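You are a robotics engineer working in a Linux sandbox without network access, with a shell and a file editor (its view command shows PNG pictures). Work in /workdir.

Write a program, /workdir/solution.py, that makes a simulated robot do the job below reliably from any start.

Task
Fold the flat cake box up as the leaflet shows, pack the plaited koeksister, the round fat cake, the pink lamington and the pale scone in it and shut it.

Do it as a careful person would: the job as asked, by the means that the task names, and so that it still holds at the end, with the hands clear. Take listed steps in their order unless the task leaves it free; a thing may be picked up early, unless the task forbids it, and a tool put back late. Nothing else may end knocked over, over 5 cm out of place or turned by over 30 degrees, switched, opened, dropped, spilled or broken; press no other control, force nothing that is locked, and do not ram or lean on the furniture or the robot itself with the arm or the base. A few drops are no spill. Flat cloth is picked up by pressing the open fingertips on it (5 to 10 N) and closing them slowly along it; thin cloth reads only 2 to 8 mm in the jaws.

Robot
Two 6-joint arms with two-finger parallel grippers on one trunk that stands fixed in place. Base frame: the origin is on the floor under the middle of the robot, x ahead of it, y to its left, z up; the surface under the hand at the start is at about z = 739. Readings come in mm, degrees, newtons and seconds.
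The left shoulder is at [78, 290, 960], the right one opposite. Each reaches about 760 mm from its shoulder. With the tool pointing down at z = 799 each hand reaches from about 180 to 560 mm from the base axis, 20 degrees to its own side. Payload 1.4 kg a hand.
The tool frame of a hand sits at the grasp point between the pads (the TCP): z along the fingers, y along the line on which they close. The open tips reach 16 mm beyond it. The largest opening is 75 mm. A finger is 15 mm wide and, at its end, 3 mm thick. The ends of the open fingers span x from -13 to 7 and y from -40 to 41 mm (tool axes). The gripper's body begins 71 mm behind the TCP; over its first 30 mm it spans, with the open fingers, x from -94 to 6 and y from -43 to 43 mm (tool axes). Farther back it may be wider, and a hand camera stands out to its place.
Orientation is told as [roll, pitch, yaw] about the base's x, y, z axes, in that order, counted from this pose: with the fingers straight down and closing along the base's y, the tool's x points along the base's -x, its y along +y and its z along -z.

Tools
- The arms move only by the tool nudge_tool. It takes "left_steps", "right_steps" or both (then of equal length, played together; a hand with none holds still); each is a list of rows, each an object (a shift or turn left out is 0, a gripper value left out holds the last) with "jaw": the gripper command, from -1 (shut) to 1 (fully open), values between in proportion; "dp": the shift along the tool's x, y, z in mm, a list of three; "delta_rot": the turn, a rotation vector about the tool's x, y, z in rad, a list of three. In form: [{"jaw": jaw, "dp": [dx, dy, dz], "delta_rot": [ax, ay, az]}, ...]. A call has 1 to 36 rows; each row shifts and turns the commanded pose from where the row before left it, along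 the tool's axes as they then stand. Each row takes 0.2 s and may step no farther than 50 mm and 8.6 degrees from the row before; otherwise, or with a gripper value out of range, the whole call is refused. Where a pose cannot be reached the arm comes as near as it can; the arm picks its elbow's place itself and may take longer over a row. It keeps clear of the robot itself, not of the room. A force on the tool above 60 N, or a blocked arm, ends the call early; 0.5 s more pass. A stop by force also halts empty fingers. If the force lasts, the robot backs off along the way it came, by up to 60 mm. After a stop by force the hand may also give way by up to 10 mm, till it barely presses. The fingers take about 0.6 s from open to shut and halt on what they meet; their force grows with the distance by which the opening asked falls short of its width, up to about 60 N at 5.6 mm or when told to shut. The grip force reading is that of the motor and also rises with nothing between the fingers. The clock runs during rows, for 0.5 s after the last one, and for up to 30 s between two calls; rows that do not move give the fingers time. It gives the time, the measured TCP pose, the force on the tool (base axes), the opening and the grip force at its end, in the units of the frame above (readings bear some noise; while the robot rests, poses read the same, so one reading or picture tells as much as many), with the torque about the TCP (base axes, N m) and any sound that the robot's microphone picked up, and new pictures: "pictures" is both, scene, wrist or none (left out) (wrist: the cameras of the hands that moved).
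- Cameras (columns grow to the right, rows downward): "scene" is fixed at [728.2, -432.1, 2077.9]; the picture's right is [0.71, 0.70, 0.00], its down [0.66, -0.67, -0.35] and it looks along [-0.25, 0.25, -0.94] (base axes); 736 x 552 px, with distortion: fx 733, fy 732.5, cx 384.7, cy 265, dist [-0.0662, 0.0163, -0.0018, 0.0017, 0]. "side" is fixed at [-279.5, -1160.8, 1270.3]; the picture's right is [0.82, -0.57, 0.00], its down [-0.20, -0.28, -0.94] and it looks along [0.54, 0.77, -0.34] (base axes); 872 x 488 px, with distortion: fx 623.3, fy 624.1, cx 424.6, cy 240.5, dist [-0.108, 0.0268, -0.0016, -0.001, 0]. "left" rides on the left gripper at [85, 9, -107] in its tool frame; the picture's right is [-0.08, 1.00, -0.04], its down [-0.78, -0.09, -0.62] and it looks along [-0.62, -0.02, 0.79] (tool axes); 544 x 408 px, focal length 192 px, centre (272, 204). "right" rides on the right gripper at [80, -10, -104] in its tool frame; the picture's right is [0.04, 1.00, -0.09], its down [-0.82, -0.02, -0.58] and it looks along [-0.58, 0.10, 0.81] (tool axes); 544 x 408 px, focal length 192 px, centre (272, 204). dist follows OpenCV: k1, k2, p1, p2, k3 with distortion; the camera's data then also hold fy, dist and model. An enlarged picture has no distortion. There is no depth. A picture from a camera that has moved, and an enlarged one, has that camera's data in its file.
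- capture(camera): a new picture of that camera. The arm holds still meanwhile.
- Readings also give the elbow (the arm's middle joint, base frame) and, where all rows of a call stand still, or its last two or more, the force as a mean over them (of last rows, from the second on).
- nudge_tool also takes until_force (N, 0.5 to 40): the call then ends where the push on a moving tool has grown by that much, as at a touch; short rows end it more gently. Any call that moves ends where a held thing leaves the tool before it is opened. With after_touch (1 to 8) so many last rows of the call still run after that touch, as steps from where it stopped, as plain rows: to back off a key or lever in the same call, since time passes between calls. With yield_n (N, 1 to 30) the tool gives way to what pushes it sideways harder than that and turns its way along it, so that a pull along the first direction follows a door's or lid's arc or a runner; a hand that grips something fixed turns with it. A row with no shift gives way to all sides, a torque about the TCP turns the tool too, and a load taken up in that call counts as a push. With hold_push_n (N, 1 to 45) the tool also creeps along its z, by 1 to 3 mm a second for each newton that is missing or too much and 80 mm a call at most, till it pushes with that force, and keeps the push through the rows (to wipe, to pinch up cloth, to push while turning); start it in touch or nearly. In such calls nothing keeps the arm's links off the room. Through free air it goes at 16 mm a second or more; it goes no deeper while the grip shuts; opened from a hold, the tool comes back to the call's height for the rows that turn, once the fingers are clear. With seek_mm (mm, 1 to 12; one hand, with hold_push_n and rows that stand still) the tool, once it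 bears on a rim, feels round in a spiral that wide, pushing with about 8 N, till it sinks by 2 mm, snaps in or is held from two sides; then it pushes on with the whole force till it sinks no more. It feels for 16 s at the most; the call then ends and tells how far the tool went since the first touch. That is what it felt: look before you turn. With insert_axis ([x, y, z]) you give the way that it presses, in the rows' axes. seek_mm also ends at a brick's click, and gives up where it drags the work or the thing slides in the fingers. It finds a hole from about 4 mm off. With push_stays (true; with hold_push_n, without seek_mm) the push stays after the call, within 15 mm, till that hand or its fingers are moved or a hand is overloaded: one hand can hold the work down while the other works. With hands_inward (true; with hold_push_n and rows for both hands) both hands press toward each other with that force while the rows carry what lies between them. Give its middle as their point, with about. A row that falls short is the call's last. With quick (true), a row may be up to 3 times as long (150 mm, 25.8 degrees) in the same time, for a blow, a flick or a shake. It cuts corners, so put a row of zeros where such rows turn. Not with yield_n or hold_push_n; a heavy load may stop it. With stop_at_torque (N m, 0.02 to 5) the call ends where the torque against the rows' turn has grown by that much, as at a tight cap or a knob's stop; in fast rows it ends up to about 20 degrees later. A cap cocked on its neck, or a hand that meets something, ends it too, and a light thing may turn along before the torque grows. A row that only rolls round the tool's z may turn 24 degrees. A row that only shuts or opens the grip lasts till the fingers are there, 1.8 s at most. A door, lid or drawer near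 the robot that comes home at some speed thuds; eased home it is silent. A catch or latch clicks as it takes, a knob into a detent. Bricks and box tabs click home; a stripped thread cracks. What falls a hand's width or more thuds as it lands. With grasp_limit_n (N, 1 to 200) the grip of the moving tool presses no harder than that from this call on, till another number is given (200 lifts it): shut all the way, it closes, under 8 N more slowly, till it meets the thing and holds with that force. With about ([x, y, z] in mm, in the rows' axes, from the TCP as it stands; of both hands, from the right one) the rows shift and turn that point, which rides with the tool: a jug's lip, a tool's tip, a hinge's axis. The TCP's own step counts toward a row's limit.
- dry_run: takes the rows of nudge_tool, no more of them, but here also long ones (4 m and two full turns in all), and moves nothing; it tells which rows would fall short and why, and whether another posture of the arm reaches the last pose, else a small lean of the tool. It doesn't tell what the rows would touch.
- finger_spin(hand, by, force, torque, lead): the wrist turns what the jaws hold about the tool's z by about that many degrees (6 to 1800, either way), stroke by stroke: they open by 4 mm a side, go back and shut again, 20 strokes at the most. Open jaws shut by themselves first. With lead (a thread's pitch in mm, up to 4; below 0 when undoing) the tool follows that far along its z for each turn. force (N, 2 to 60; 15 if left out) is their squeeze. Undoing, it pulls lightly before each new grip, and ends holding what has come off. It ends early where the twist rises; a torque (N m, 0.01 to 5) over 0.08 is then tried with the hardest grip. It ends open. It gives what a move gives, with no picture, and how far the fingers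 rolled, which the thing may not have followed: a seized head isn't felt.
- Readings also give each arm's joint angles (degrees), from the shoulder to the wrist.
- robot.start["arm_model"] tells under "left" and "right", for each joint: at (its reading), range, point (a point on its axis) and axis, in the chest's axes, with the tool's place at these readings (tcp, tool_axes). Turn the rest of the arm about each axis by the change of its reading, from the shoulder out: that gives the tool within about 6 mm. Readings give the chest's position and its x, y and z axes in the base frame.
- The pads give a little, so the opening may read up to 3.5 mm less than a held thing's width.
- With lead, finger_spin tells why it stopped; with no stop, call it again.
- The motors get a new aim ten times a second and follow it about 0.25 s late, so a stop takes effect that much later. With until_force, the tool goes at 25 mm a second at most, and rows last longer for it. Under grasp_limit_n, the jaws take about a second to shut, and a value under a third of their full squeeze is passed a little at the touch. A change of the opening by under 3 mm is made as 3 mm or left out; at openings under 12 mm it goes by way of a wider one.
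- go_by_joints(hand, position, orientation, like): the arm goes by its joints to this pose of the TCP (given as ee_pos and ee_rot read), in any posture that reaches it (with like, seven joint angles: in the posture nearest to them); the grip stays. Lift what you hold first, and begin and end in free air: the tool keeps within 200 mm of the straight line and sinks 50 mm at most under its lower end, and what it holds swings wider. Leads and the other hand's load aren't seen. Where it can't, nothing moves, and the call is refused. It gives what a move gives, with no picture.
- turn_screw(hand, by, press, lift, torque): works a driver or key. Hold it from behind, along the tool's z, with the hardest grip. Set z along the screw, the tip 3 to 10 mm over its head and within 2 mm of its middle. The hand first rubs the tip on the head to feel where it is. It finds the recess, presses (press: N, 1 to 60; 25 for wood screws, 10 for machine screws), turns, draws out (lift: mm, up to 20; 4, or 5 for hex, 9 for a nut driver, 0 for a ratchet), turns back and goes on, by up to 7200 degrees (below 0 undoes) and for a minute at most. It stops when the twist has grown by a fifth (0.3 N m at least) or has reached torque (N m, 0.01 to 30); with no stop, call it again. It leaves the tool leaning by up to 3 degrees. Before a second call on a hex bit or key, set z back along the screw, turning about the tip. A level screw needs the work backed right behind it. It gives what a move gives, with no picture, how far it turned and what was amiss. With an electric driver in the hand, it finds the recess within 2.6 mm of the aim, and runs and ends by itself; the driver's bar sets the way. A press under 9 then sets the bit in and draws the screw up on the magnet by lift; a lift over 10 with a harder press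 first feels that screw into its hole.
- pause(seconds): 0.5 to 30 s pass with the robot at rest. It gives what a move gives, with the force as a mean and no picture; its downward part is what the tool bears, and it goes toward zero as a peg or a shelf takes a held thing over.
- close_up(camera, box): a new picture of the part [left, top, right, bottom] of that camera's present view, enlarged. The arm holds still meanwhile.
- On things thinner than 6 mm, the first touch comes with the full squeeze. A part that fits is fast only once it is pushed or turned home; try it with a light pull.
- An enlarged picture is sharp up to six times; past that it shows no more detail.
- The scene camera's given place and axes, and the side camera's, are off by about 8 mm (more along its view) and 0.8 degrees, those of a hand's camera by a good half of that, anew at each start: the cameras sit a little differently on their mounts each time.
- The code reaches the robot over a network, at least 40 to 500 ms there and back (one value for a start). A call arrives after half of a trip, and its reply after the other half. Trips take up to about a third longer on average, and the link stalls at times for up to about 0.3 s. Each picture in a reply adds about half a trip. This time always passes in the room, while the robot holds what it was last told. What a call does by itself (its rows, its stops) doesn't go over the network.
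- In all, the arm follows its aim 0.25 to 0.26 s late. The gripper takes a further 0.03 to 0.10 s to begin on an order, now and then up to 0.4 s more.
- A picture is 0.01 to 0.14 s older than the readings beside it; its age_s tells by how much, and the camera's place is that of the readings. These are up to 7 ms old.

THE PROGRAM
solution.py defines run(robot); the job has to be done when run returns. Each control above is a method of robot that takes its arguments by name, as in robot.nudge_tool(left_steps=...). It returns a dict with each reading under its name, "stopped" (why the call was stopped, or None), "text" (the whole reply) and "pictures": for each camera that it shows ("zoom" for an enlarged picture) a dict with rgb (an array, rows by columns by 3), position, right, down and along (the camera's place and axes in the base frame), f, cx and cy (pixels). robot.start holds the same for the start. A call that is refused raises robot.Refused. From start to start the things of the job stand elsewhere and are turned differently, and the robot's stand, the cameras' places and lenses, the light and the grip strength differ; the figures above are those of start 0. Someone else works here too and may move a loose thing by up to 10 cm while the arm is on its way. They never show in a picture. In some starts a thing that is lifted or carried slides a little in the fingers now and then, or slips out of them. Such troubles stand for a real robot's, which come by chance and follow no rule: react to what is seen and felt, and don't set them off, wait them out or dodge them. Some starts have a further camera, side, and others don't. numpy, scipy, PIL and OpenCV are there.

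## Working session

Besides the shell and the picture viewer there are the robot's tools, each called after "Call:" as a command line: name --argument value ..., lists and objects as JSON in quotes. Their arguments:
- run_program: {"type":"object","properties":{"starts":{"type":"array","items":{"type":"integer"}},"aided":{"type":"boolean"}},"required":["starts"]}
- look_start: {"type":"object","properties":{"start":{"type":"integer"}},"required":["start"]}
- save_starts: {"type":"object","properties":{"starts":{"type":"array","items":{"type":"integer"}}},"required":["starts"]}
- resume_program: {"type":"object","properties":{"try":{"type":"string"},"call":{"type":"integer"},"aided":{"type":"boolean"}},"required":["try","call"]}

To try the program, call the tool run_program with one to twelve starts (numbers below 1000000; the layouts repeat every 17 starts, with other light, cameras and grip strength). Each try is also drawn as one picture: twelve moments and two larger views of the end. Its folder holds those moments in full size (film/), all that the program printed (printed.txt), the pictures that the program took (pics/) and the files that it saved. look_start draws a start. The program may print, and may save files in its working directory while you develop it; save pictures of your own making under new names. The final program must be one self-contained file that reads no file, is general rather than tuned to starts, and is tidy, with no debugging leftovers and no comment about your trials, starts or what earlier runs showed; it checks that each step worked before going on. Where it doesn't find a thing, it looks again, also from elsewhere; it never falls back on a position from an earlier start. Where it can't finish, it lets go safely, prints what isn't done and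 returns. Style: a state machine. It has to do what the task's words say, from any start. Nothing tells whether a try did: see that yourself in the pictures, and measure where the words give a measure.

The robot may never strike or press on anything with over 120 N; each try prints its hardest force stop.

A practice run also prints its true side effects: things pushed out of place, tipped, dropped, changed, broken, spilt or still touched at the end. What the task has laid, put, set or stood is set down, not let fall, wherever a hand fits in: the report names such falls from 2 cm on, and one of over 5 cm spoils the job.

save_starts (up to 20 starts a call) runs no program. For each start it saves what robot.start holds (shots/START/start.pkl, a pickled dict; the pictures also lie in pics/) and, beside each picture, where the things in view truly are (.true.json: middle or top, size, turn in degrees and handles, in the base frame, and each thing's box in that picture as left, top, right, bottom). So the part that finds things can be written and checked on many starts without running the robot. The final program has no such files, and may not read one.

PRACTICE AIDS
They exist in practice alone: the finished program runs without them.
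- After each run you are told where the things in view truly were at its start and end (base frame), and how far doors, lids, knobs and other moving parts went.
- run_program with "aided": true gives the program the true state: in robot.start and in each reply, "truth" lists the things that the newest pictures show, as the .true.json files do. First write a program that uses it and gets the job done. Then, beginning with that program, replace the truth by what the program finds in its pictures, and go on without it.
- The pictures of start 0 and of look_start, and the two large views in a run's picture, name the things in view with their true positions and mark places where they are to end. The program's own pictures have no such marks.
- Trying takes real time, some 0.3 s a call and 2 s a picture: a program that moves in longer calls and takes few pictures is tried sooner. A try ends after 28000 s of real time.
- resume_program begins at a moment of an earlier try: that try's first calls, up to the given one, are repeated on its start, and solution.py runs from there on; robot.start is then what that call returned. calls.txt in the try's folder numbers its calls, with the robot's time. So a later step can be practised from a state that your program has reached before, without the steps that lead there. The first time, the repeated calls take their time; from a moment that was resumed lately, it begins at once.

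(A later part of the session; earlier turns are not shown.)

```bash
cd /workdir/dev; cat k1_geom.py k2_vision.py
```

```text
import itertools
from collections import namedtuple

import cv2
import numpy as np
from scipy import ndimage
from scipy.optimize import least_squares
from scipy.spatial.distance import cdist
from scipy.spatial.transform import Rotation

# ---------------------------------------------------------------- geometry

X, Y, Z = np.eye(3)
TOOL_DOWN = np.diag([-1.0, 1.0, -1.0])


def unit(v):
    v = np.asarray(v, float)
    return v / (np.linalg.norm(v, axis=-1, keepdims=True) + 1e-12)


def sind(a):
    return np.sin(np.radians(a))


def cosd(a):
    return np.cos(np.radians(a))


def wrap(a):
    return (a + 180.0) % 360.0 - 180.0


def bearing(v):
    return np.degrees(np.arctan2(v[1], v[0]))


def heading(a):
    return np.array([cosd(a), sind(a), 0.0])


def cross(a, b):
    return np.array([a[1] * b[2] - a[2] * b[1], a[2] * b[0] - a[0] * b[2], a[0] * b[1] - a[1] * b[0]])


def rotvec(v):
    return cv2.Rodrigues(np.asarray(v, float))[0]


def turn(axis, degrees):
    return rotvec(np.asarray(axis, float) * np.radians(degrees))


def log_rot(R):
    return Rotation.from_matrix(R).as_rotvec()


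def pose(R=np.eye(3), p=(0, 0, 0)):
    T = np.eye(4)
    T[:3, :3], T[:3, 3] = R, p
    return T


def inv(T):
    return pose(T[:3, :3].T, -T[:3, :3].T @ T[:3, 3])


def apply(T, points):
    return np.asarray(points, float) @ T[:3, :3].T + T[:3, 3]


def about(point, axis, degrees):
    R = turn(axis, degrees)
    return pose(R, np.asarray(point, float) - R @ point)


def shifted(T, by):
    return pose(T[:3, :3], T[:3, 3] + by)


def small_pose(v):
    """Pose from a shift in mm and a rotation vector in degrees."""
    return pose(rotvec(np.radians(v[3:6])), v[:3])


def blend(A, B, s):
    R = A[:3, :3] @ rotvec(s * log_rot(A[:3, :3].T @ B[:3, :3]))
    return pose(R, (1 - s) * A[:3, 3] + s * B[:3, 3])


def gap(A, B):
    """Distance in mm and angle in degrees between two poses."""
    cosine = (np.trace(A[:3, :3].T @ B[:3, :3]) - 1) / 2
    return np.linalg.norm(A[:3, 3] - B[:3, 3]), np.degrees(np.arccos(np.clip(cosine, -1, 1)))


# ---------------------------------------------------------------- arm kinematics

ARM_FOOT = {"left": np.array([60.0, 300.0, 960.0]), "right": np.array([60.0, -300.0, 960.0])}
SHOULDER_OUT, UPPER_ARM, FOREARM, FOREARM_RISE, WRIST, HAND, HAND_OFFSET = 20.0, 264.0, 245.0, 60.0, 74.0, 166.3, 44.0
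JOINT_LOW = np.array([-145.0, -88.0, 20.0, -88.0, -88.0, -118.0])
JOINT_HIGH = np.array([145.0, 118.0, 175.0, 88.0, 88.0, 118.0])


def forward(side, q):
    """Tool pose, joint points and joint axes at the joint angles q."""
    out = heading(q[0])
    normal = cross(Z, out)

    def link(angle):
        return sind(angle) * out + cosd(angle) * Z

    shoulder = ARM_FOOT[side] + SHOULDER_OUT * out
    elbow = shoulder + UPPER_ARM * link(q[1])
    pitch = elbow + FOREARM * link(q[1] + q[2]) + FOREARM_RISE * link(q[1] + q[2] - 90)
    lean = q[1] + q[2] + q[3]
    wrist = pitch + WRIST * link(lean)
    swing = link(lean + 90)
    z = turn(swing, q[4]) @ link(lean)
    x = turn(z, q[5]) @ swing
    T = pose(np.array([x, cross(z, x), z]).T, wrist + HAND * z + HAND_OFFSET * x)
    return T, np.array([ARM_FOOT[side], shoulder, elbow, pitch, wrist, wrist]), np.array([Z, normal, normal, normal, swing, z])


def inverse(side, T):
    """Joint angles for a tool pose, and their least distance from a limit (negative: out of reach)."""
    x, z = T[:3, 0], T[:3, 2]
    wrist = T[:3, 3] - HAND * z - HAND_OFFSET * x - ARM_FOOT[side]
    q0 = bearing(wrist)
    out = heading(q0)
    lean = np.degrees(np.arctan2(z @ out, z[2])) % 360
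    along, swing = sind(lean) * out + cosd(lean) * Z, cosd(lean) * out - sind(lean) * Z
    q4 = np.degrees(np.arctan2(cross(along, z) @ swing, along @ z))
    q5 = np.degrees(np.arctan2(cross(swing, x) @ z, swing @ x))
    pitch = wrist - WRIST * along - SHOULDER_OUT * out
    span, fore = np.linalg.norm(pitch), np.hypot(FOREARM, FOREARM_RISE)
    bend = np.arccos(np.clip((span ** 2 - UPPER_ARM ** 2 - fore ** 2) / (2 * UPPER_ARM * fore), -1, 1))
    q1 = np.degrees(np.arctan2(pitch @ out, pitch[2]) - np.arctan2(fore * np.sin(bend), UPPER_ARM + fore * np.cos(bend)))
    q2 = np.degrees(bend + np.arctan2(FOREARM_RISE, FOREARM))
    q = np.array([q0, q1, q2, wrap(lean - q1 - q2), q4, q5])
    return q, min((q - JOINT_LOW).min(), (JOINT_HIGH - q).min()) - max(0.0, span - UPPER_ARM - fore)


def weight_torques(side, q):
    """Rough torque of the arm's own weight about each joint, in N m."""
    _, points, axes = forward(side, q)
    middles = np.array([points[0], *((points[1:4] + points[2:5]) / 2), points[4], points[4] + 75 * axes[5]])
    weights = 9.81e-3 * np.array([0, 1.3, 0.85, 0.46, 0.35, 0.7])
    levers = np.cumsum((weights[:, None] * middles)[::-1], 0)[::-1] - np.cumsum(weights[::-1])[::-1, None] * points
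    return levers[:, 0] * axes[:, 1] - levers[:, 1] * axes[:, 0]


def beads(a, b, radius, step):
    """A row of balls (x, y, z, radius) from a to b."""
    count = int(np.linalg.norm(np.subtract(b, a)) / step) + 2
    return np.c_[np.linspace(a, b, count), np.full(count, radius)]


def finger_balls():
    """One finger, its pad in the plane y = 0."""
    rows = []
    for z in (14.7, 12, 9, 5.5, 2, -2, -6, -11, -17, -24, -32, -41, -50, -60):
        radius = np.interp(-z, (-16, 8, 48, 70), (1.2, 3.2, 10, 10))
        heel = np.interp(-z, (-16, 28, 42), (-5, -55, -94))
        rows.append(beads((6 - radius, radius, z), (heel + radius, radius, z), radius, max(3.5, 1.5 * radius)))
    return np.concatenate(rows)


FINGER_BALLS = finger_balls()
PALM_BALLS = np.concatenate([beads((-84, y, -80), (-4, y, -80), 11, 16) for y in (-33, -11, 11, 33)]
                            + [beads((-44, 0, -110), (-44, 0, -175), 31, 20), beads((-84, 0, -92), (-84, 0, -105), 13, 20)])


def hand_balls(opening, camera):
    finger = FINGER_BALLS + (0, opening / 2, 0, 0)
    eye = camera[:3, 3] - 12 * camera[:3, 2]
    return np.concatenate([finger, finger * (1, -1, 1, 1), PALM_BALLS, beads((-15, 0, -125), eye, 7, 12), [[*eye, 18]]])


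def arm_balls(side, q, hand):
    """Balls that fill the whole arm at the joint angles q."""
    T, points, axes = forward(side, q)
    rise = FOREARM_RISE * (sind(q[1] + q[2] - 90) * heading(q[0]) + cosd(q[1] + q[2] - 90) * Z)
    return np.concatenate([np.c_[apply(T, hand[:, :3]), hand[:, 3]],
                           beads(points[4] - 55 * axes[4], points[4] - 72 * axes[4], 33, 30),
                           beads(points[3] - 8 * axes[3], points[3] + 8 * axes[3], 36, 30),
                           beads(points[2] + rise, points[3], 31, 25), beads(points[1], points[2], 42, 40)])


def ball_gap(a, b):
    return (cdist(a[:, :3], b[:, :3]) - a[:, 3:] - b[:, 3]).min()


# ---------------------------------------------------------------- the box

# Box frame: origin on the table under the middle of the bottom, y toward the front wall, x along that wall.
CARD = 3.0
SIDE_X, WALL_Y, EAR_Y, HEIGHT = 86.5, 81.5, 78.3, 51.0
LID_X, LID_Y, FLAP_Y = 82.3, -132.7, -284.6


def box_panels():
    """Each panel's parent, hinge point, hinge axis and outline in the flat blank."""
    def both(half):
        return half + [(-x, y) for x, y in reversed(half)]

    panels = {
        "bottom": (None, (0, 0), X, both([(SIDE_X, -WALL_Y), (SIDE_X, WALL_Y)])),
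        "front": ("bottom", (0, WALL_Y), X, both([(87.5, WALL_Y), (87.5, 132.5)])),
        "top": ("front", (0, 132.5), X, both([(83.5, 132.5), (83.5, 139.3)])),
        "inner": ("top", (0, 139.3), X, both([(83.5, 139.3), (80.3, 188), (64.3, 188), (62.5, 190.8), (31.5, 190.8),
                                              (29.6, 188)])),
        "back": ("bottom", (0, -WALL_Y), -X, both([(86.2, LID_Y), (86.2, -WALL_Y)])),
        "lid": ("back", (0, LID_Y), -X, both([(LID_X, FLAP_Y), (LID_X, LID_Y)])),
        "flap": ("lid", (0, FLAP_Y), -X, both([(65.5, -326.5), (77, FLAP_Y)])),
    }
    halves = {
        "side": ("bottom", (SIDE_X, 0), -Y, [(SIDE_X, -EAR_Y), (137.2, -EAR_Y), (137.2, EAR_Y), (SIDE_X, EAR_Y)]),
        "front ear": ("side", (0, EAR_Y), X, [(89, EAR_Y), (135.1, EAR_Y), (135.1, 118.2), (125, 137.8), (89, 137.8)]),
        "back ear": ("side", (0, -EAR_Y), -X, [(89.3, -135.7), (125, -135.7), (135.1, -115.7), (135.1, -EAR_Y),
                                               (89.3, -EAR_Y)]),
        "wing": ("lid", (LID_X, 0), -Y, [(LID_X, -277.2), (124.5, -261), (124.5, -185), (116, -168.6), (107.6, -155.4),
                                         (99, -145.2), (90.4, -139.7), (LID_X, -138)]),
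    }
    for name, (parent, point, axis, outline) in halves.items():
        for sign, tag in ((1, "far "), (-1, "near ")):
            panels[tag + name] = (tag + parent if parent == "side" else parent, (sign * point[0], point[1]),
                                  axis * (1, sign, 1), [(sign * x, y) for x, y in outline][::sign])
    return {name: (parent, np.array([*point, CARD / 2]), axis, np.array(outline, float))
            for name, (parent, point, axis, outline) in panels.items()}


PANELS = box_panels()
SLOTS = [np.array([(a, 72.8), (a, 77.2), (a + 36, 77.2), (a + 36, 72.8)]) for a in (29.3, -65.3)]


def panel_poses(folds):
    """Where each panel of the flat blank goes in the box frame, for creases folded by these angles."""
    poses = {}
    for name, (parent, point, axis, _) in PANELS.items():
        poses[name] = poses[parent] if parent else np.eye(4)
        if folds.get(name):
            poses[name] = poses[name] @ about(point, axis, folds[name])
    return poses


class Box:
    """Where the box lies and how far each crease is folded."""

    def __init__(self, where):
        self.pose = where
        self.folds = dict.fromkeys(PANELS, 0.0)

    def frames(self):
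        return {name: self.pose @ T for name, T in panel_poses(self.folds).items()}

    def points(self, margin=0.0):
        """Points along the panels' edges, spread out level by a margin."""
        points = np.concatenate([apply(T, lifted(outline_samples(PANELS[name][3], 30)[0], CARD)) for name, T in self.frames().items()])
        return points + margin * unit((points - points.mean(0)) * (1, 1, 0))

    def blocks(self):
        blocks = {}
        for name, frame in self.frames().items():
            low, high = PANELS[name][3].min(0), PANELS[name][3].max(0)
            blocks[name] = Block(frame @ pose(p=(*(low + high) / 2, CARD / 2)), np.r_[high - low, CARD] / 2)
        return blocks


def lifted(points, z):
    return np.c_[points, np.broadcast_to(z, len(points))]


def outline_samples(outline, step):
    """Points along an outline that runs counter-clockwise, with their outward normals."""
    points, normals = [], []
    for a, b in zip(outline, np.roll(outline, -1, 0)):
        count = int(np.linalg.norm(b - a) / step)
        for s in (np.arange(count) + 0.5) / max(count, 1):
            points.append(a + s * (b - a))
            normals.append(unit([b[1] - a[1], a[0] - b[0]]))
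    return np.array(points), np.array(normals)


def within(outline, points):
    a, b = outline[:, None], np.roll(outline, -1, 0)[:, None]
    spans = (a[..., 1] > points[:, 1]) != (b[..., 1] > points[:, 1])
    x = a[..., 0] + (points[:, 1] - a[..., 1]) * (b[..., 0] - a[..., 0]) / (b[..., 1] - a[..., 1] + 1e-12)
    return (spans & (points[:, 0] < x)).sum(0) % 2 == 1


def blank_rim(step=4.0):
    """Points on the outer edge of the flat blank, with their outward normals."""
    points, normals = map(np.concatenate, zip(*(outline_samples(panel[3], step) for panel in PANELS.values())))
    free = np.ones(len(points), bool)
    for panel, out in itertools.product(PANELS.values(), (1.0, 4.0, 8.0)):
        free &= ~within(panel[3], points + out * normals)
    return points[free], normals[free]


RIM, RIM_NORMALS = blank_rim()


# ---------------------------------------------------------------- pictures

EDGE_BIAS = 0.25


class View:
    """A picture with its camera model; pose takes camera axes (right, down, along) to the room."""

    def __init__(self, picture, palette=None):
        self.rgb, self.palette = np.asarray(picture["rgb"], np.float32), palette
        self.focal = np.array([picture["f"], picture.get("fy", picture["f"])], float)
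        self.centre = np.array([picture["cx"], picture["cy"]], float) - 0.5
        self.distortion = np.array(picture.get("dist", np.zeros(5)), float)
        axes = Rotation.from_matrix(np.array([picture[k] for k in ("right", "down", "along")]).T).as_matrix()
        self.pose = pose(axes, picture["position"])

    def project(self, points, camera=None):
        p = apply(inv(self.pose if camera is None else camera), points)
        depth = np.maximum(p[..., 2], 1.0)
        x, y = p[..., 0] / depth, p[..., 1] / depth
        if self.distortion.any():
            k1, k2, p1, p2, k3 = self.distortion
            r = np.minimum(x * x + y * y, 1.6)
            gain = 1 + k1 * r + k2 * r ** 2 + k3 * r ** 3
            x, y = x * gain + 2 * p1 * x * y + p2 * (r + 2 * x * x), y * gain + p1 * (r + 2 * y * y) + 2 * p2 * x * y
        return np.stack([x, y], -1) * self.focal + self.centre

    def shows(self, pixels, margin=2):
        size = np.array(self.rgb.shape[1::-1])
        return ((pixels >= margin) & (pixels <= size - 1 - margin)).all(-1)

    def sample(self, pixels, image=None):
        grid = np.clip(pixels, -9, 9999).astype(np.float32)
        grid = grid[None] if grid.ndim == 2 else grid
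        values = cv2.remap(self.rgb if image is None else image, grid[..., 0], grid[..., 1], cv2.INTER_LINEAR)
        return values[0] if np.ndim(pixels) == 2 else values


def chroma(rgb):
    """Redness and blueness against green, whatever the brightness."""
    logs = np.log(np.asarray(rgb, np.float32) + 6.0)
    return np.stack([logs[..., 0] - logs[..., 1], logs[..., 2] - logs[..., 1]], -1)


class Palette:
    """The chroma of the card and the redness of the green table, as one camera shows them."""

    def __init__(self, card, table):
        self.card, self.table = np.asarray(card), table

    @classmethod
    def of_blank(cls, view, camera):
        """From a picture of the flat blank, whose camera is roughly posed in the box frame."""
        inner, outer = (view.project(lifted(RIM + out * RIM_NORMALS, CARD), camera) for out in (-30, 20))
        inner, outer = (chroma(view.sample(pixels))[view.shows(pixels)] for pixels in (inner, outer))
        if min(len(inner), len(outer)) < 20:
            raise Trouble("the flat box is out of view")
        warmth = inner[:, 0] - inner[:, 1]
        card = np.median(inner[warmth >= np.percentile(warmth, 80) - 0.1], 0)
        return cls(card, min(np.percentile(outer[:, 0], 30), card[0] - 0.24))

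    def is_table(self, tint):
        return tint[..., 0] < (self.table + self.card[0] - 0.12) / 2

    def is_card(self, tint):
        warmth, own = tint[..., 0] - tint[..., 1], self.card[0] - self.card[1]
        return (warmth > max(0.55 * own, own - 0.18)) & (tint[..., 0] > self.card[0] - 0.14)

    def is_dough(self, tint):
        redder, bluer = np.moveaxis(tint - self.card, -1, 0)
        return (redder > 0.1) & (redder - bluer > 0.3)

    def is_icing(self, tint):
        redder, bluer = np.moveaxis(tint - self.card, -1, 0)
        return (redder > 0.02) & (bluer > 0.16)


class Plan:
    """A picture laid onto the level z, rows along x and columns along y."""

    def __init__(self, view, z, low=(-200, -1000), high=(1200, 750), cell=4.0):
        x, y = np.meshgrid(np.arange(low[0], high[0], cell), np.arange(low[1], high[1], cell), indexing="ij")
        self.cell, self.points = cell, np.stack([x, y, np.full(x.shape, z)], -1)
        pixels = view.project(self.points)
        self.shown = view.shows(pixels)
        self.rgb = cv2.GaussianBlur(view.sample(pixels), (0, 0), 0.8)
        self.tint = chroma(self.rgb)

    def match(self, inside, outside, outlines, angles, depths=(32, 20), face=None):
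        """The pose at which outlines best part two masks, and how well (1 at best); face limits this to one side."""
        half = int((np.linalg.norm(np.concatenate(outlines), axis=1).max() + depths[1]) / self.cell) + 1
        grid = np.stack(np.meshgrid(*[np.arange(-half, half + 1) * self.cell] * 2, indexing="ij"), -1)
        shape = ndimage.binary_closing(np.any([within(o, grid.reshape(-1, 2)) for o in outlines], 0).reshape(grid.shape[:2]))
        inner = shape & (ndimage.distance_transform_edt(shape) * self.cell <= depths[0])
        outer = ~shape & (ndimage.distance_transform_edt(~shape) * self.cell <= depths[1])
        if face is not None:
            outer &= grid @ face > 0
        pattern = (inner / inner.sum() - outer / outer.sum()).astype(np.float32) / 2
        signed = (inside.astype(np.float32) - outside) * self.shown
        best = (None, -1.0)
        for angle in angles:
            turned = cv2.warpAffine(pattern, cv2.getRotationMatrix2D((half, half), angle, 1), pattern.shape)
            _, score, _, (column, row) = cv2.minMaxLoc(cv2.matchTemplate(signed, turned, cv2.TM_CCORR))
            if score > best[1]:
                best = (pose(turn(Z, angle), self.points[row + half, column + half]), score)
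        return best


def search_blank(view, z):
    """Rough pose of the flat blank on the level z, and how well it matches."""
    plan = Plan(view, z)
    middle = plan.shown & (np.abs(plan.points[..., :2] - (520, -100)) < (230, 420)).all(-1)
    red, blue = np.moveaxis(plan.tint - np.median(plan.tint[middle & (plan.tint[..., 0] < np.percentile(plan.tint[middle, 0], 40))], 0), -1, 0)
    return plan.match((red > 0.18) & (blue < 0.02) & (plan.tint[..., 0] - plan.tint[..., 1] > 0.17), red < 0.1,
                      [panel[3] for panel in PANELS.values()], range(0, 360, 3))


def align_roughly(view, camera, pivot):
    """Turn the camera (posed in the box frame) about the pivot till the blank's outline fits best."""
    tint = chroma(cv2.GaussianBlur(view.rgb, (0, 0), 1.0))
    palette = Palette.of_blank(view, camera)
    signed = cv2.GaussianBlur(palette.is_card(tint).astype(np.float32) - palette.is_table(tint), (0, 0), 2.0)
    inner, outer = (lifted(RIM[::3] + out * RIM_NORMALS[::3], CARD) for out in (-5, 5))
    trials = [pose(p=pivot) @ small_pose(np.r_[0, 0, 0, angles]) @ pose(p=-pivot) @ camera
              for angles in itertools.product(np.arange(-8, 8.1, 2), repeat=3)]
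    return max(trials, key=lambda trial: (view.sample(view.project(inner, trial), signed)
                                          - view.sample(view.project(outer, trial), signed)).sum())


def rim_matches(view, camera, reach):
    """Where the flat blank's edge shows, near where the camera (posed in the box frame) expects it."""
    facing = ((camera[:2, 3] - RIM) * RIM_NORMALS).sum(1) > 0
    points = lifted(RIM, np.where(facing, 0.0, CARD))
    pixels = view.project(points, camera)
    along = unit(view.project(points + lifted(RIM_NORMALS[:, ::-1] * (-1, 1), 0.0), camera) - pixels)
    normals = along[:, ::-1] * (-1, 1)
    offsets = np.arange(-reach - 4, reach + 4.1, 0.5)
    lines = pixels[:, None] + offsets[:, None] * normals[:, None]
    rgb, shown = view.sample(lines), view.shows(lines, 1)
    tint = chroma(ndimage.uniform_filter1d(rgb, 5, axis=1))
    palette = Palette.of_blank(view, camera)
    step = ((shown & palette.is_card(tint))[:, :-10] & (shown & palette.is_table(tint))[:, 10:]
            & (tint[:, :-10, 0] - tint[:, 10:, 0] > 0.45 * (palette.card[0] - palette.table)))
    slope = -ndimage.gaussian_filter1d(2 * rgb[..., 0] - rgb[..., 1], 1.6, axis=1, order=1)[:, 5:-5]
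    best = np.clip(np.argmax(slope * step, 1), 1, slope.shape[1] - 2)
    rows = np.arange(len(points))
    a, b, c = slope[rows, best - 1], slope[rows, best], slope[rows, best + 1]
    good = step[rows, best] & (b >= a) & (b >= c) & (b > 1)
    found = offsets[best + 5] + EDGE_BIAS + 0.25 * (a - c) / np.minimum(a - 2 * b + c, -1e-6)
    return points[good], (pixels + found[:, None] * normals)[good], normals[good]


def slid(v):
    """Pose from a level shift in mm and a turn about the upright in degrees."""
    return pose(turn(Z, v[2]), (v[0], v[1], 0))


def fit_camera_to_blank(view, camera, reaches=(14, 8, 4, 3), level=False):
    """The camera's pose in the box frame, from a rough one, or None; with level, its height and tilt are known."""
    def moved(v):
        return slid(v) @ camera if level else camera @ small_pose(v)

    def misses(v):
        return np.r_[((view.project(points, moved(v)) - pixels) * normals).sum(1), v / 40]

    for reach in reaches:
        points, pixels, normals = rim_matches(view, camera, reach)
        if len(points) < 70:
            return None
        fit = least_squares(misses, np.zeros(3 if level else 6), loss="soft_l1" if reach > 6 else "cauchy", f_scale=reach / 6)
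        camera = moved(fit.x)
    log('  rim',len(points),int((np.abs(fit.fun) < 1.0).sum()))
    return camera if (np.abs(fit.fun) < 1.0).mean() > 0.8 else None
```

```bash
cd /workdir/dev; cat k3_motion.py
```

```text
# ---------------------------------------------------------------- moving the arms

SIDES = ("left", "right")
TIP = np.array([0.5, 0.0, 16.0])
FULL_OPENING, FULL_GRIP = 75.0, 200
JOINT_GIVE = np.degrees(1 / np.array([80.0, 80.0, 80.0, 12.0, 12.0, 11.0]))
JOINT_PLAY = np.array([0.1, 0.37, 0.25, 0.25, 0.27, 0.2])
LOOKOUT_BEARINGS = {"left": (-40, -20, 0), "right": (-100, -75, -50, -25, 0, 25)}
PLATFORM_CORNER = np.array([168.0, 873.0])
ERROR_MEAN = np.r_[np.zeros(6), 0.05, 0.04, 0.45, 0.6, 0, 0, 0, 0, -0.8, 0, np.zeros(6)]
ERROR_SPREAD = np.r_[0.3, 0.7, 0.7, 2, 2, 3, 0.03, 0.03, 0.15, 0.3, 15, 15, 10, 0.4, 0.7, 1.5, 3, 3, 3, 0.35, 0.35, 0.35]

# A place on a hand's way: its true pose, its opening (None: as before), and the force with which a part of it pushes.
Step = namedtuple("Step", "pose opening force part", defaults=(None, (0, 0, 0), TIP))
Block = namedtuple("Block", "pose half")


class Trouble(Exception):
    """A step did not work out."""


class OutOfReach(Trouble):
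    """A step wasn't begun, as the arm can't take it."""


def attitude(back, pitch=0.0, roll=0.0):
    """Tool axes with the camera side toward the bearing back; pitch swings the tips away from that side."""
    return turn(Z, back + 180) @ TOOL_DOWN @ turn(X, roll) @ turn(Y, -pitch)


def placed(R, point, part=TIP):
    """The tool pose that puts this part of the hand at the point."""
    return pose(R, np.asarray(point, float) - R @ part)


def withdrawn(step, distance):
    return Step(shifted(step.pose, -distance * step.pose[:3, 2]), step.opening)


def above(step, height):
    return Step(shifted(step.pose, height * Z), step.opening)


def block_gap(balls, blocks):
    if not blocks:
        return np.inf
    poses, halves = map(np.array, zip(*blocks))
    over = np.abs((balls[None, :, :3] - poses[:, None, :3, 3]) @ poses[:, :3, :3]) - halves[:, None]
    return (np.linalg.norm(np.maximum(over, 0), axis=2) + np.minimum(over.max(2), 0) - balls[:, 3]).min()


def hidden(eye, balls, points):
    """Which of the points the balls hide from the eye."""
    rays, middles = unit(points - eye), balls[:, :3] - eye
    along = rays @ middles.T
    return ((along > balls[:, 3]) & ((middles ** 2).sum(1) - along ** 2 < balls[:, 3] ** 2)).any(1)


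class Arm:
    """One arm: what it reads, what it was last told, and how its readings differ from the truth."""

    def __init__(self, side, reply):
        self.side = side
        self.note(reply)
        self.opening = FULL_OPENING
        self.play, self.droop = JOINT_PLAY, np.zeros(6)
        self.halt()
        self.told_mount = inv(self.reading) @ View(reply["pictures"][side]).pose
        self.sightings, self.tips = [], []
        self.set_errors(np.zeros(len(ERROR_SPREAD)))

    def set_errors(self, errors):
        """Joint offsets, sag of the joints, and misplacement of the arm's foot and of its camera."""
        self.errors = errors
        values = ERROR_MEAN + errors * ERROR_SPREAD
        self.offsets, self.sag = values[:6], np.r_[0, values[6:10], 0]
        self.foot = pose(p=ARM_FOOT[self.side]) @ small_pose(values[10:16]) @ pose(p=-ARM_FOOT[self.side])
        self.mount = self.told_mount @ small_pose(values[16:22])

    def note(self, reply):
        R = Rotation.from_euler("xyz", reply[self.side + "_ee_rot"], degrees=True).as_matrix() @ TOOL_DOWN
        self.reading = pose(R, reply[self.side + "_ee_pos"])
        self.q = inverse(self.side, self.reading)[0]
        self.force = np.array(reply[self.side + "_wrist_force"], float)
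        self.width, self.grip = reply[self.side + "_width"], reply[self.side + "_grasp_force"]

    def halt(self):
        """After a stop, the motors aim at where they are."""
        self.command, self.aim, self.lead = self.reading, self.q, np.zeros(6)

    def true(self, q, load=0.0):
        """The true pose of the tool at these joint readings."""
        return self.foot @ forward(self.side, q + self.offsets + self.sag * (weight_torques(self.side, q) - load))[0]

    @property
    def pose(self):
        return self.true(self.q, (self.aim - self.q) / JOINT_GIVE)

    def joints(self, step):
        """The joint readings to aim at for a step, and their least distance from a limit."""
        true = inv(self.foot) @ step.pose
        q, margin = inverse(self.side, true)
        aim = free = q - self.offsets - self.sag * weight_torques(self.side, q)
        if np.any(step.force):
            _, points, axes = forward(self.side, q)
            aim = free + (JOINT_GIVE + self.sag) * (np.cross(axes, apply(true, step.part) - points) @ step.force) / 1000
        spare = min((np.minimum(aim, free) - JOINT_LOW).min(), (JOINT_HIGH - np.maximum(aim, free)).min())
        return np.clip(aim, JOINT_LOW, JOINT_HIGH), spare if margin > -6 else min(spare, margin)

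    def aim_at(self, step):
        if self.joints(Step(step.pose))[1] < -5:
            raise Trouble("the %s arm can't reach %s" % (self.side, step.pose[:3, 3].round()))
        return self.joints(step)[0]

    def row(self, aim, opening):
        """The row that takes the joints to aim, leading each by what its friction holds back."""
        self.lead = np.clip(self.lead + 1.5 * (aim - self.aim), self.droop - self.play, self.droop + self.play)
        command = forward(self.side, aim + self.lead)[0]
        step = inv(self.command) @ command
        self.command, self.aim, self.opening = command, aim, opening
        return {"dp": step[:3, 3].tolist(), "delta_rot": log_rot(step[:3, :3]).tolist(),
                "jaw": float(np.clip(2 * opening / FULL_OPENING - 1, -1, 1))}

    def balls(self, q, opening):
        true = q + self.offsets + self.sag * weight_torques(self.side, q)
        balls = arm_balls(self.side, true, hand_balls(opening, self.mount))
        return np.c_[apply(self.foot, balls[:, :3]), balls[:, 3]]

    def body_gap(self, balls):
        """How far the arm keeps from the plate that it stands on, and its hand from its upper link."""
        over = apply(inv(self.foot), balls[:-8, :3])[:, ::2] - PLATFORM_CORNER
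        return min((np.linalg.norm(np.maximum(over, 0), axis=1) + np.minimum(over.max(1), 0) - balls[:-8, 3]).min(),
                   2 * ball_gap(balls[:-23], balls[-8:]))


class Rig:
    """Both arms and the cameras."""

    def __init__(self, robot):
        self.robot = robot
        self.reply, self.clicks = robot.start, 0
        self.arms = {side: Arm(side, robot.start) for side in SIDES}
        self.left, self.right = self.arms["left"], self.arms["right"]
        self.cameras = {name: View(robot.start["pictures"][name]) for name in ("scene", *SIDES)}

    def other(self, arm):
        return self.left if arm is self.right else self.right

    def call(self, tool, **arguments):
        self.reply = getattr(self.robot, tool)(**arguments)
        self.clicks += sum(line.count("click") for line in self.reply["text"].splitlines() if line.startswith("heard"))
        if "left_ee_pos" in self.reply:
            for arm in self.arms.values():
                arm.note(self.reply)
        return self.reply

    def play(self, arm, stops, speed, rest=0, **options):
        """Take an arm through stops (six joints and the opening), at no more than speed mm a row."""
        path = [np.r_[arm.aim, arm.opening]]
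        for stop in stops:
            fine = np.linspace(path[-1], stop, 9)
            poses = [forward(arm.side, q)[0] for q in fine]
            costs = np.cumsum([0] + [max(np.divide(gap(a, b), (speed, min(7.2, speed / 2)))) + 1e-6
                                     for a, b in zip(poses, poses[1:])])
            shares = np.interp(np.linspace(0, costs[-1], int(costs[-1]) + 2)[1:], costs, np.linspace(0, 1, 9))
            path += list(fine[0] + shares[:, None] * (stop - fine[0]))
        path = path[1:] + path[-1:] * rest
        for first in range(0, len(path), 36):
            rows = [arm.row(stop[:6], stop[6]) for stop in path[first:first + 36]]
            reply = self.call("nudge_tool", **{arm.side + "_steps": rows}, **options)
            if reply["stopped"] or "out of reach" in reply["text"]:
                for halted in self.arms.values() if reply["stopped"] else [arm]:
                    halted.halt()
                raise Trouble("the %s arm stopped: %s" % (arm.side, reply["stopped"] or "out of reach"))

    def move(self, arm, steps, speed=25.0, opening=None, rest=0, **options):
        """Take a hand through steps along straight lines; an opening given here holds from the start and for all."""
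        arm.opening = arm.opening if opening is None else opening
        stops = [np.r_[arm.aim, arm.opening]]
        for step in steps:
            a, b = forward(arm.side, stops[-1])[0], forward(arm.side, arm.aim_at(step))[0]
            count = int(max(np.divide(gap(a, b), (0.97 * speed, 0.97 * min(7.2, speed / 2))))) + 1
            goal = step.opening if opening is None and step.opening is not None else stops[-1][6]
            stops += [np.r_[inverse(arm.side, blend(a, b, s))[0], stops[-1][6] + s * (goal - stops[-1][6])]
                      for s in np.arange(1, count + 1) / count]
        self.play(arm, stops[1:] or stops, speed, rest, **options)

    def guide(self, arm, steps, strain=30.0, **options):
        """Take a hand through steps against a light load, making up each time for how far it has stayed behind."""
        boost = arm.aim - arm.q
        for step in steps:
            goal = arm.aim_at(step)
            self.play(arm, [np.r_[goal + boost, arm.opening if step.opening is None else step.opening]], 12, **options)
            boost += 0.8 * (goal - arm.q)
            log('  strain',gap(forward(arm.side, arm.aim)[0], arm.reading)[0],'lag',gap(forward(arm.side, goal)[0], arm.reading)[0])
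            if gap(forward(arm.side, goal + boost)[0], arm.reading)[0] > strain:
                self.play(arm, [np.r_[arm.q, arm.opening]], 12)
                raise Trouble("something holds the %s hand back" % arm.side)

    def wait(self, seconds):
        self.call("pause", seconds=seconds)

    def look(self, name, points=None):
        """A new picture from a camera, enlarged to the part that shows these points."""
        camera = self.cameras[name]
        if name in SIDES:
            camera.pose = self.arms[name].pose @ self.arms[name].mount
        if points is None:
            picture = self.call("capture", camera=name)["pictures"][name]
        else:
            size = np.array(camera.rgb.shape[1::-1])
            pixels = np.clip(camera.project(points), 0, size)
            half = size / 2 * max(0.15, (np.ptp(pixels, axis=0) / size).max())
            middle = np.clip((pixels.min(0) + pixels.max(0)) / 2, half, size - half)
            part = np.r_[middle - half, middle + half].round().astype(int).tolist()
            picture = self.call("close_up", camera=name, box=part)["pictures"]["zoom"]
        view = View(picture, camera.palette)
        view.pose = camera.pose
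        return view


class Room:
    """What the arms must keep clear of, and the ways round it."""

    MARGIN = 22.0

    def __init__(self, rig, box):
        self.rig, self.box = rig, box
        self.fixtures = {}
        self.random = np.random.default_rng(0)

    def blocks(self, without=()):
        return [block for name, block in {**self.fixtures, **self.box.blocks()}.items() if name not in without]

    def gauge(self, arm, opening, without=()):
        """A function that tells how far the arm, at given joints, is from everything but the named panels."""
        other = self.rig.other(arm)
        neighbour = other.balls(other.q, other.width)
        neighbour = neighbour[(neighbour[:, 3] > 6) | (np.arange(len(neighbour)) % 4 == 0)]
        blocks = self.blocks(without)

        def clearance(q):
            balls = arm.balls(q, opening)
            return min(block_gap(balls, blocks), (balls[:, 2] - balls[:, 3]).min() - self.box.pose[2, 3],
                       ball_gap(balls, neighbour) - 10, arm.body_gap(balls) - 5)
        return clearance

    def detours(self, arm, start, goal):
        """Lists of joint stops between start and goal, the plainest first."""
        def raised(q, height):
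            return inverse(arm.side, shifted(forward(arm.side, q)[0], height * Z))[0]

        yield []
        for height in (35, 70, 120, 190):
            yield [raised((start + goal) / 2, height)]
            yield [raised(start, height)]
            yield [raised(goal, height)]
            yield [raised(start, height), raised(goal, height)]
        for _ in range(120):
            ends = [raised(q, self.random.uniform(0, 200)) for q in (start, goal)]
            yield [q + self.random.normal(0, (15, 15, 15, 25, 25, 20)) for q in ends]

    def route(self, arm, goal, opening):
        """Joint stops that lead to the goal; the margin tapers off toward ends that are close to something."""
        clearance = self.gauge(arm, opening)
        ends = np.array([clearance(arm.aim), clearance(goal)])
        best = (-np.inf, None)
        for vias in self.detours(arm, arm.aim, goal):
            stops = np.array([arm.aim, *(np.clip(q, JOINT_LOW + 2, JOINT_HIGH - 2) for q in vias), goal])
            lengths = np.cumsum([0, *np.linalg.norm(np.diff(stops, axis=0) * (6, 4, 5, 3, 3, 2), axis=1)])
            worst = np.inf
            for s in self.random.permutation(np.arange(8, lengths[-1], 16)):
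                need = min(self.MARGIN, *(ends - 3 + 0.15 * np.maximum(np.array([s, lengths[-1] - s]) - 40, 0)))
                worst = min(worst, clearance(np.array([np.interp(s, lengths, joint) for joint in stops.T])) - need)
                if worst <= best[0]:
                    break
            if worst > best[0]:
                best = (worst, stops[1:])
            if worst >= 0:
                break
        if best[0] < -10:
            raise Trouble("the %s arm finds no free way" % arm.side)
        return best[1]

    def go(self, arm, step, speed=42.0, **options):
        """Take a hand through free air to a step, slowing down at the end."""
        *stops, goal = self.route(arm, arm.aim_at(step), max(arm.width, step.opening or 0))
        back = [arm.aim, *stops][-1] - goal
        stops += [goal + back * min(0.5, degrees / (np.abs(back).max() + 1e-9)) for degrees in (3, 1, 0)]
        arm.opening = arm.opening if step.opening is None else step.opening
        self.rig.play(arm, [np.r_[q, arm.opening] for q in stops], speed, **options)

    def let_go(self, arm):
        """Stop pushing, open the jaws a little, and draw the hand back from whatever it is at."""
        if self.gauge(arm, arm.width)(arm.q) < 12:
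            here = Step(arm.pose)
            way = [here] * 4 + [withdrawn(here, 35), above(withdrawn(here, 35), 35)]
            self.rig.move(arm, [step for step in way if arm.joints(step)[1] > -5], 15, min(FULL_OPENING, arm.width + 25),
                          grasp_limit_n=FULL_GRIP)

    def ease(self, arm, steps, without=()):
        """How comfortably the arm can take these steps; below 0 it can't. The fingers may touch anything."""
        plans = [arm.joints(step) for step in steps]
        ease = min(margin for _, margin in plans)
        if ease < 0:
            return ease - 100
        other = self.rig.other(arm)
        neighbour = other.balls(other.q, other.width)
        blocks = self.blocks(without)
        raised = [block for block in blocks if block.pose[2, 3] > self.box.pose[2, 3] + 2 * CARD]
        for step, (aim, _) in zip(steps, plans):
            balls, asked = (arm.balls(q, step.opening or 0) for q in (arm.joints(Step(step.pose))[0], aim))
            fingers, body = np.split(balls, [2 * len(FINGER_BALLS)])
            ease = min(ease, max(0.5, 8 + block_gap(fingers, raised)))
            ease = min(ease, arm.body_gap(balls) - 6, arm.body_gap(asked) - 6, ball_gap(balls, neighbour) - 12,
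                       2 * block_gap(body, blocks) - 4, 2 * ((body[:, 2] - body[:, 3]).min() - self.box.pose[2, 3]) - 10)
        return ease

    def lookout(self, arm, points):
        """A step to wait at, where the arm hides few of the points from the scene camera and its own camera shows many."""
        camera, eye = self.rig.cameras[arm.side], self.rig.cameras["scene"].pose[:3, 3]
        choices = []
        for towards, out, z, swing, pitch in itertools.product(LOOKOUT_BEARINGS[arm.side], (170, 240), (935, 1010),
                                                               (-70, -35, 0, 35, 70), (5, 30)):
            T = placed(attitude(towards + 180 + swing, pitch), ARM_FOOT[arm.side] * (1, 1, 0) + out * heading(towards) + z * Z)
            step = Step(arm.foot @ T, FULL_OPENING)
            q, margin = arm.joints(step)
            if margin > 5:
                balls, lens = arm.balls(q, FULL_OPENING), step.pose @ arm.mount
                seen = camera.shows(camera.project(points, lens), 12) & ~hidden(lens[:3, 3], balls + (0, 0, 0, 2), points)
                choices.append((seen.mean() - 4 * hidden(eye, balls + (0, 0, 0, 15), points).mean()
                                - np.linalg.norm(lens[:3, 3] - points.mean(0)) / 1000 - np.abs(q - arm.aim).max() / 500, step))
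        for _, step in sorted(choices, key=lambda choice: -choice[0]):
            if self.gauge(arm, FULL_OPENING)(arm.joints(step)[0]) > 30:
                return step
        raise Trouble("the %s arm has no room to stand aside" % arm.side)
```

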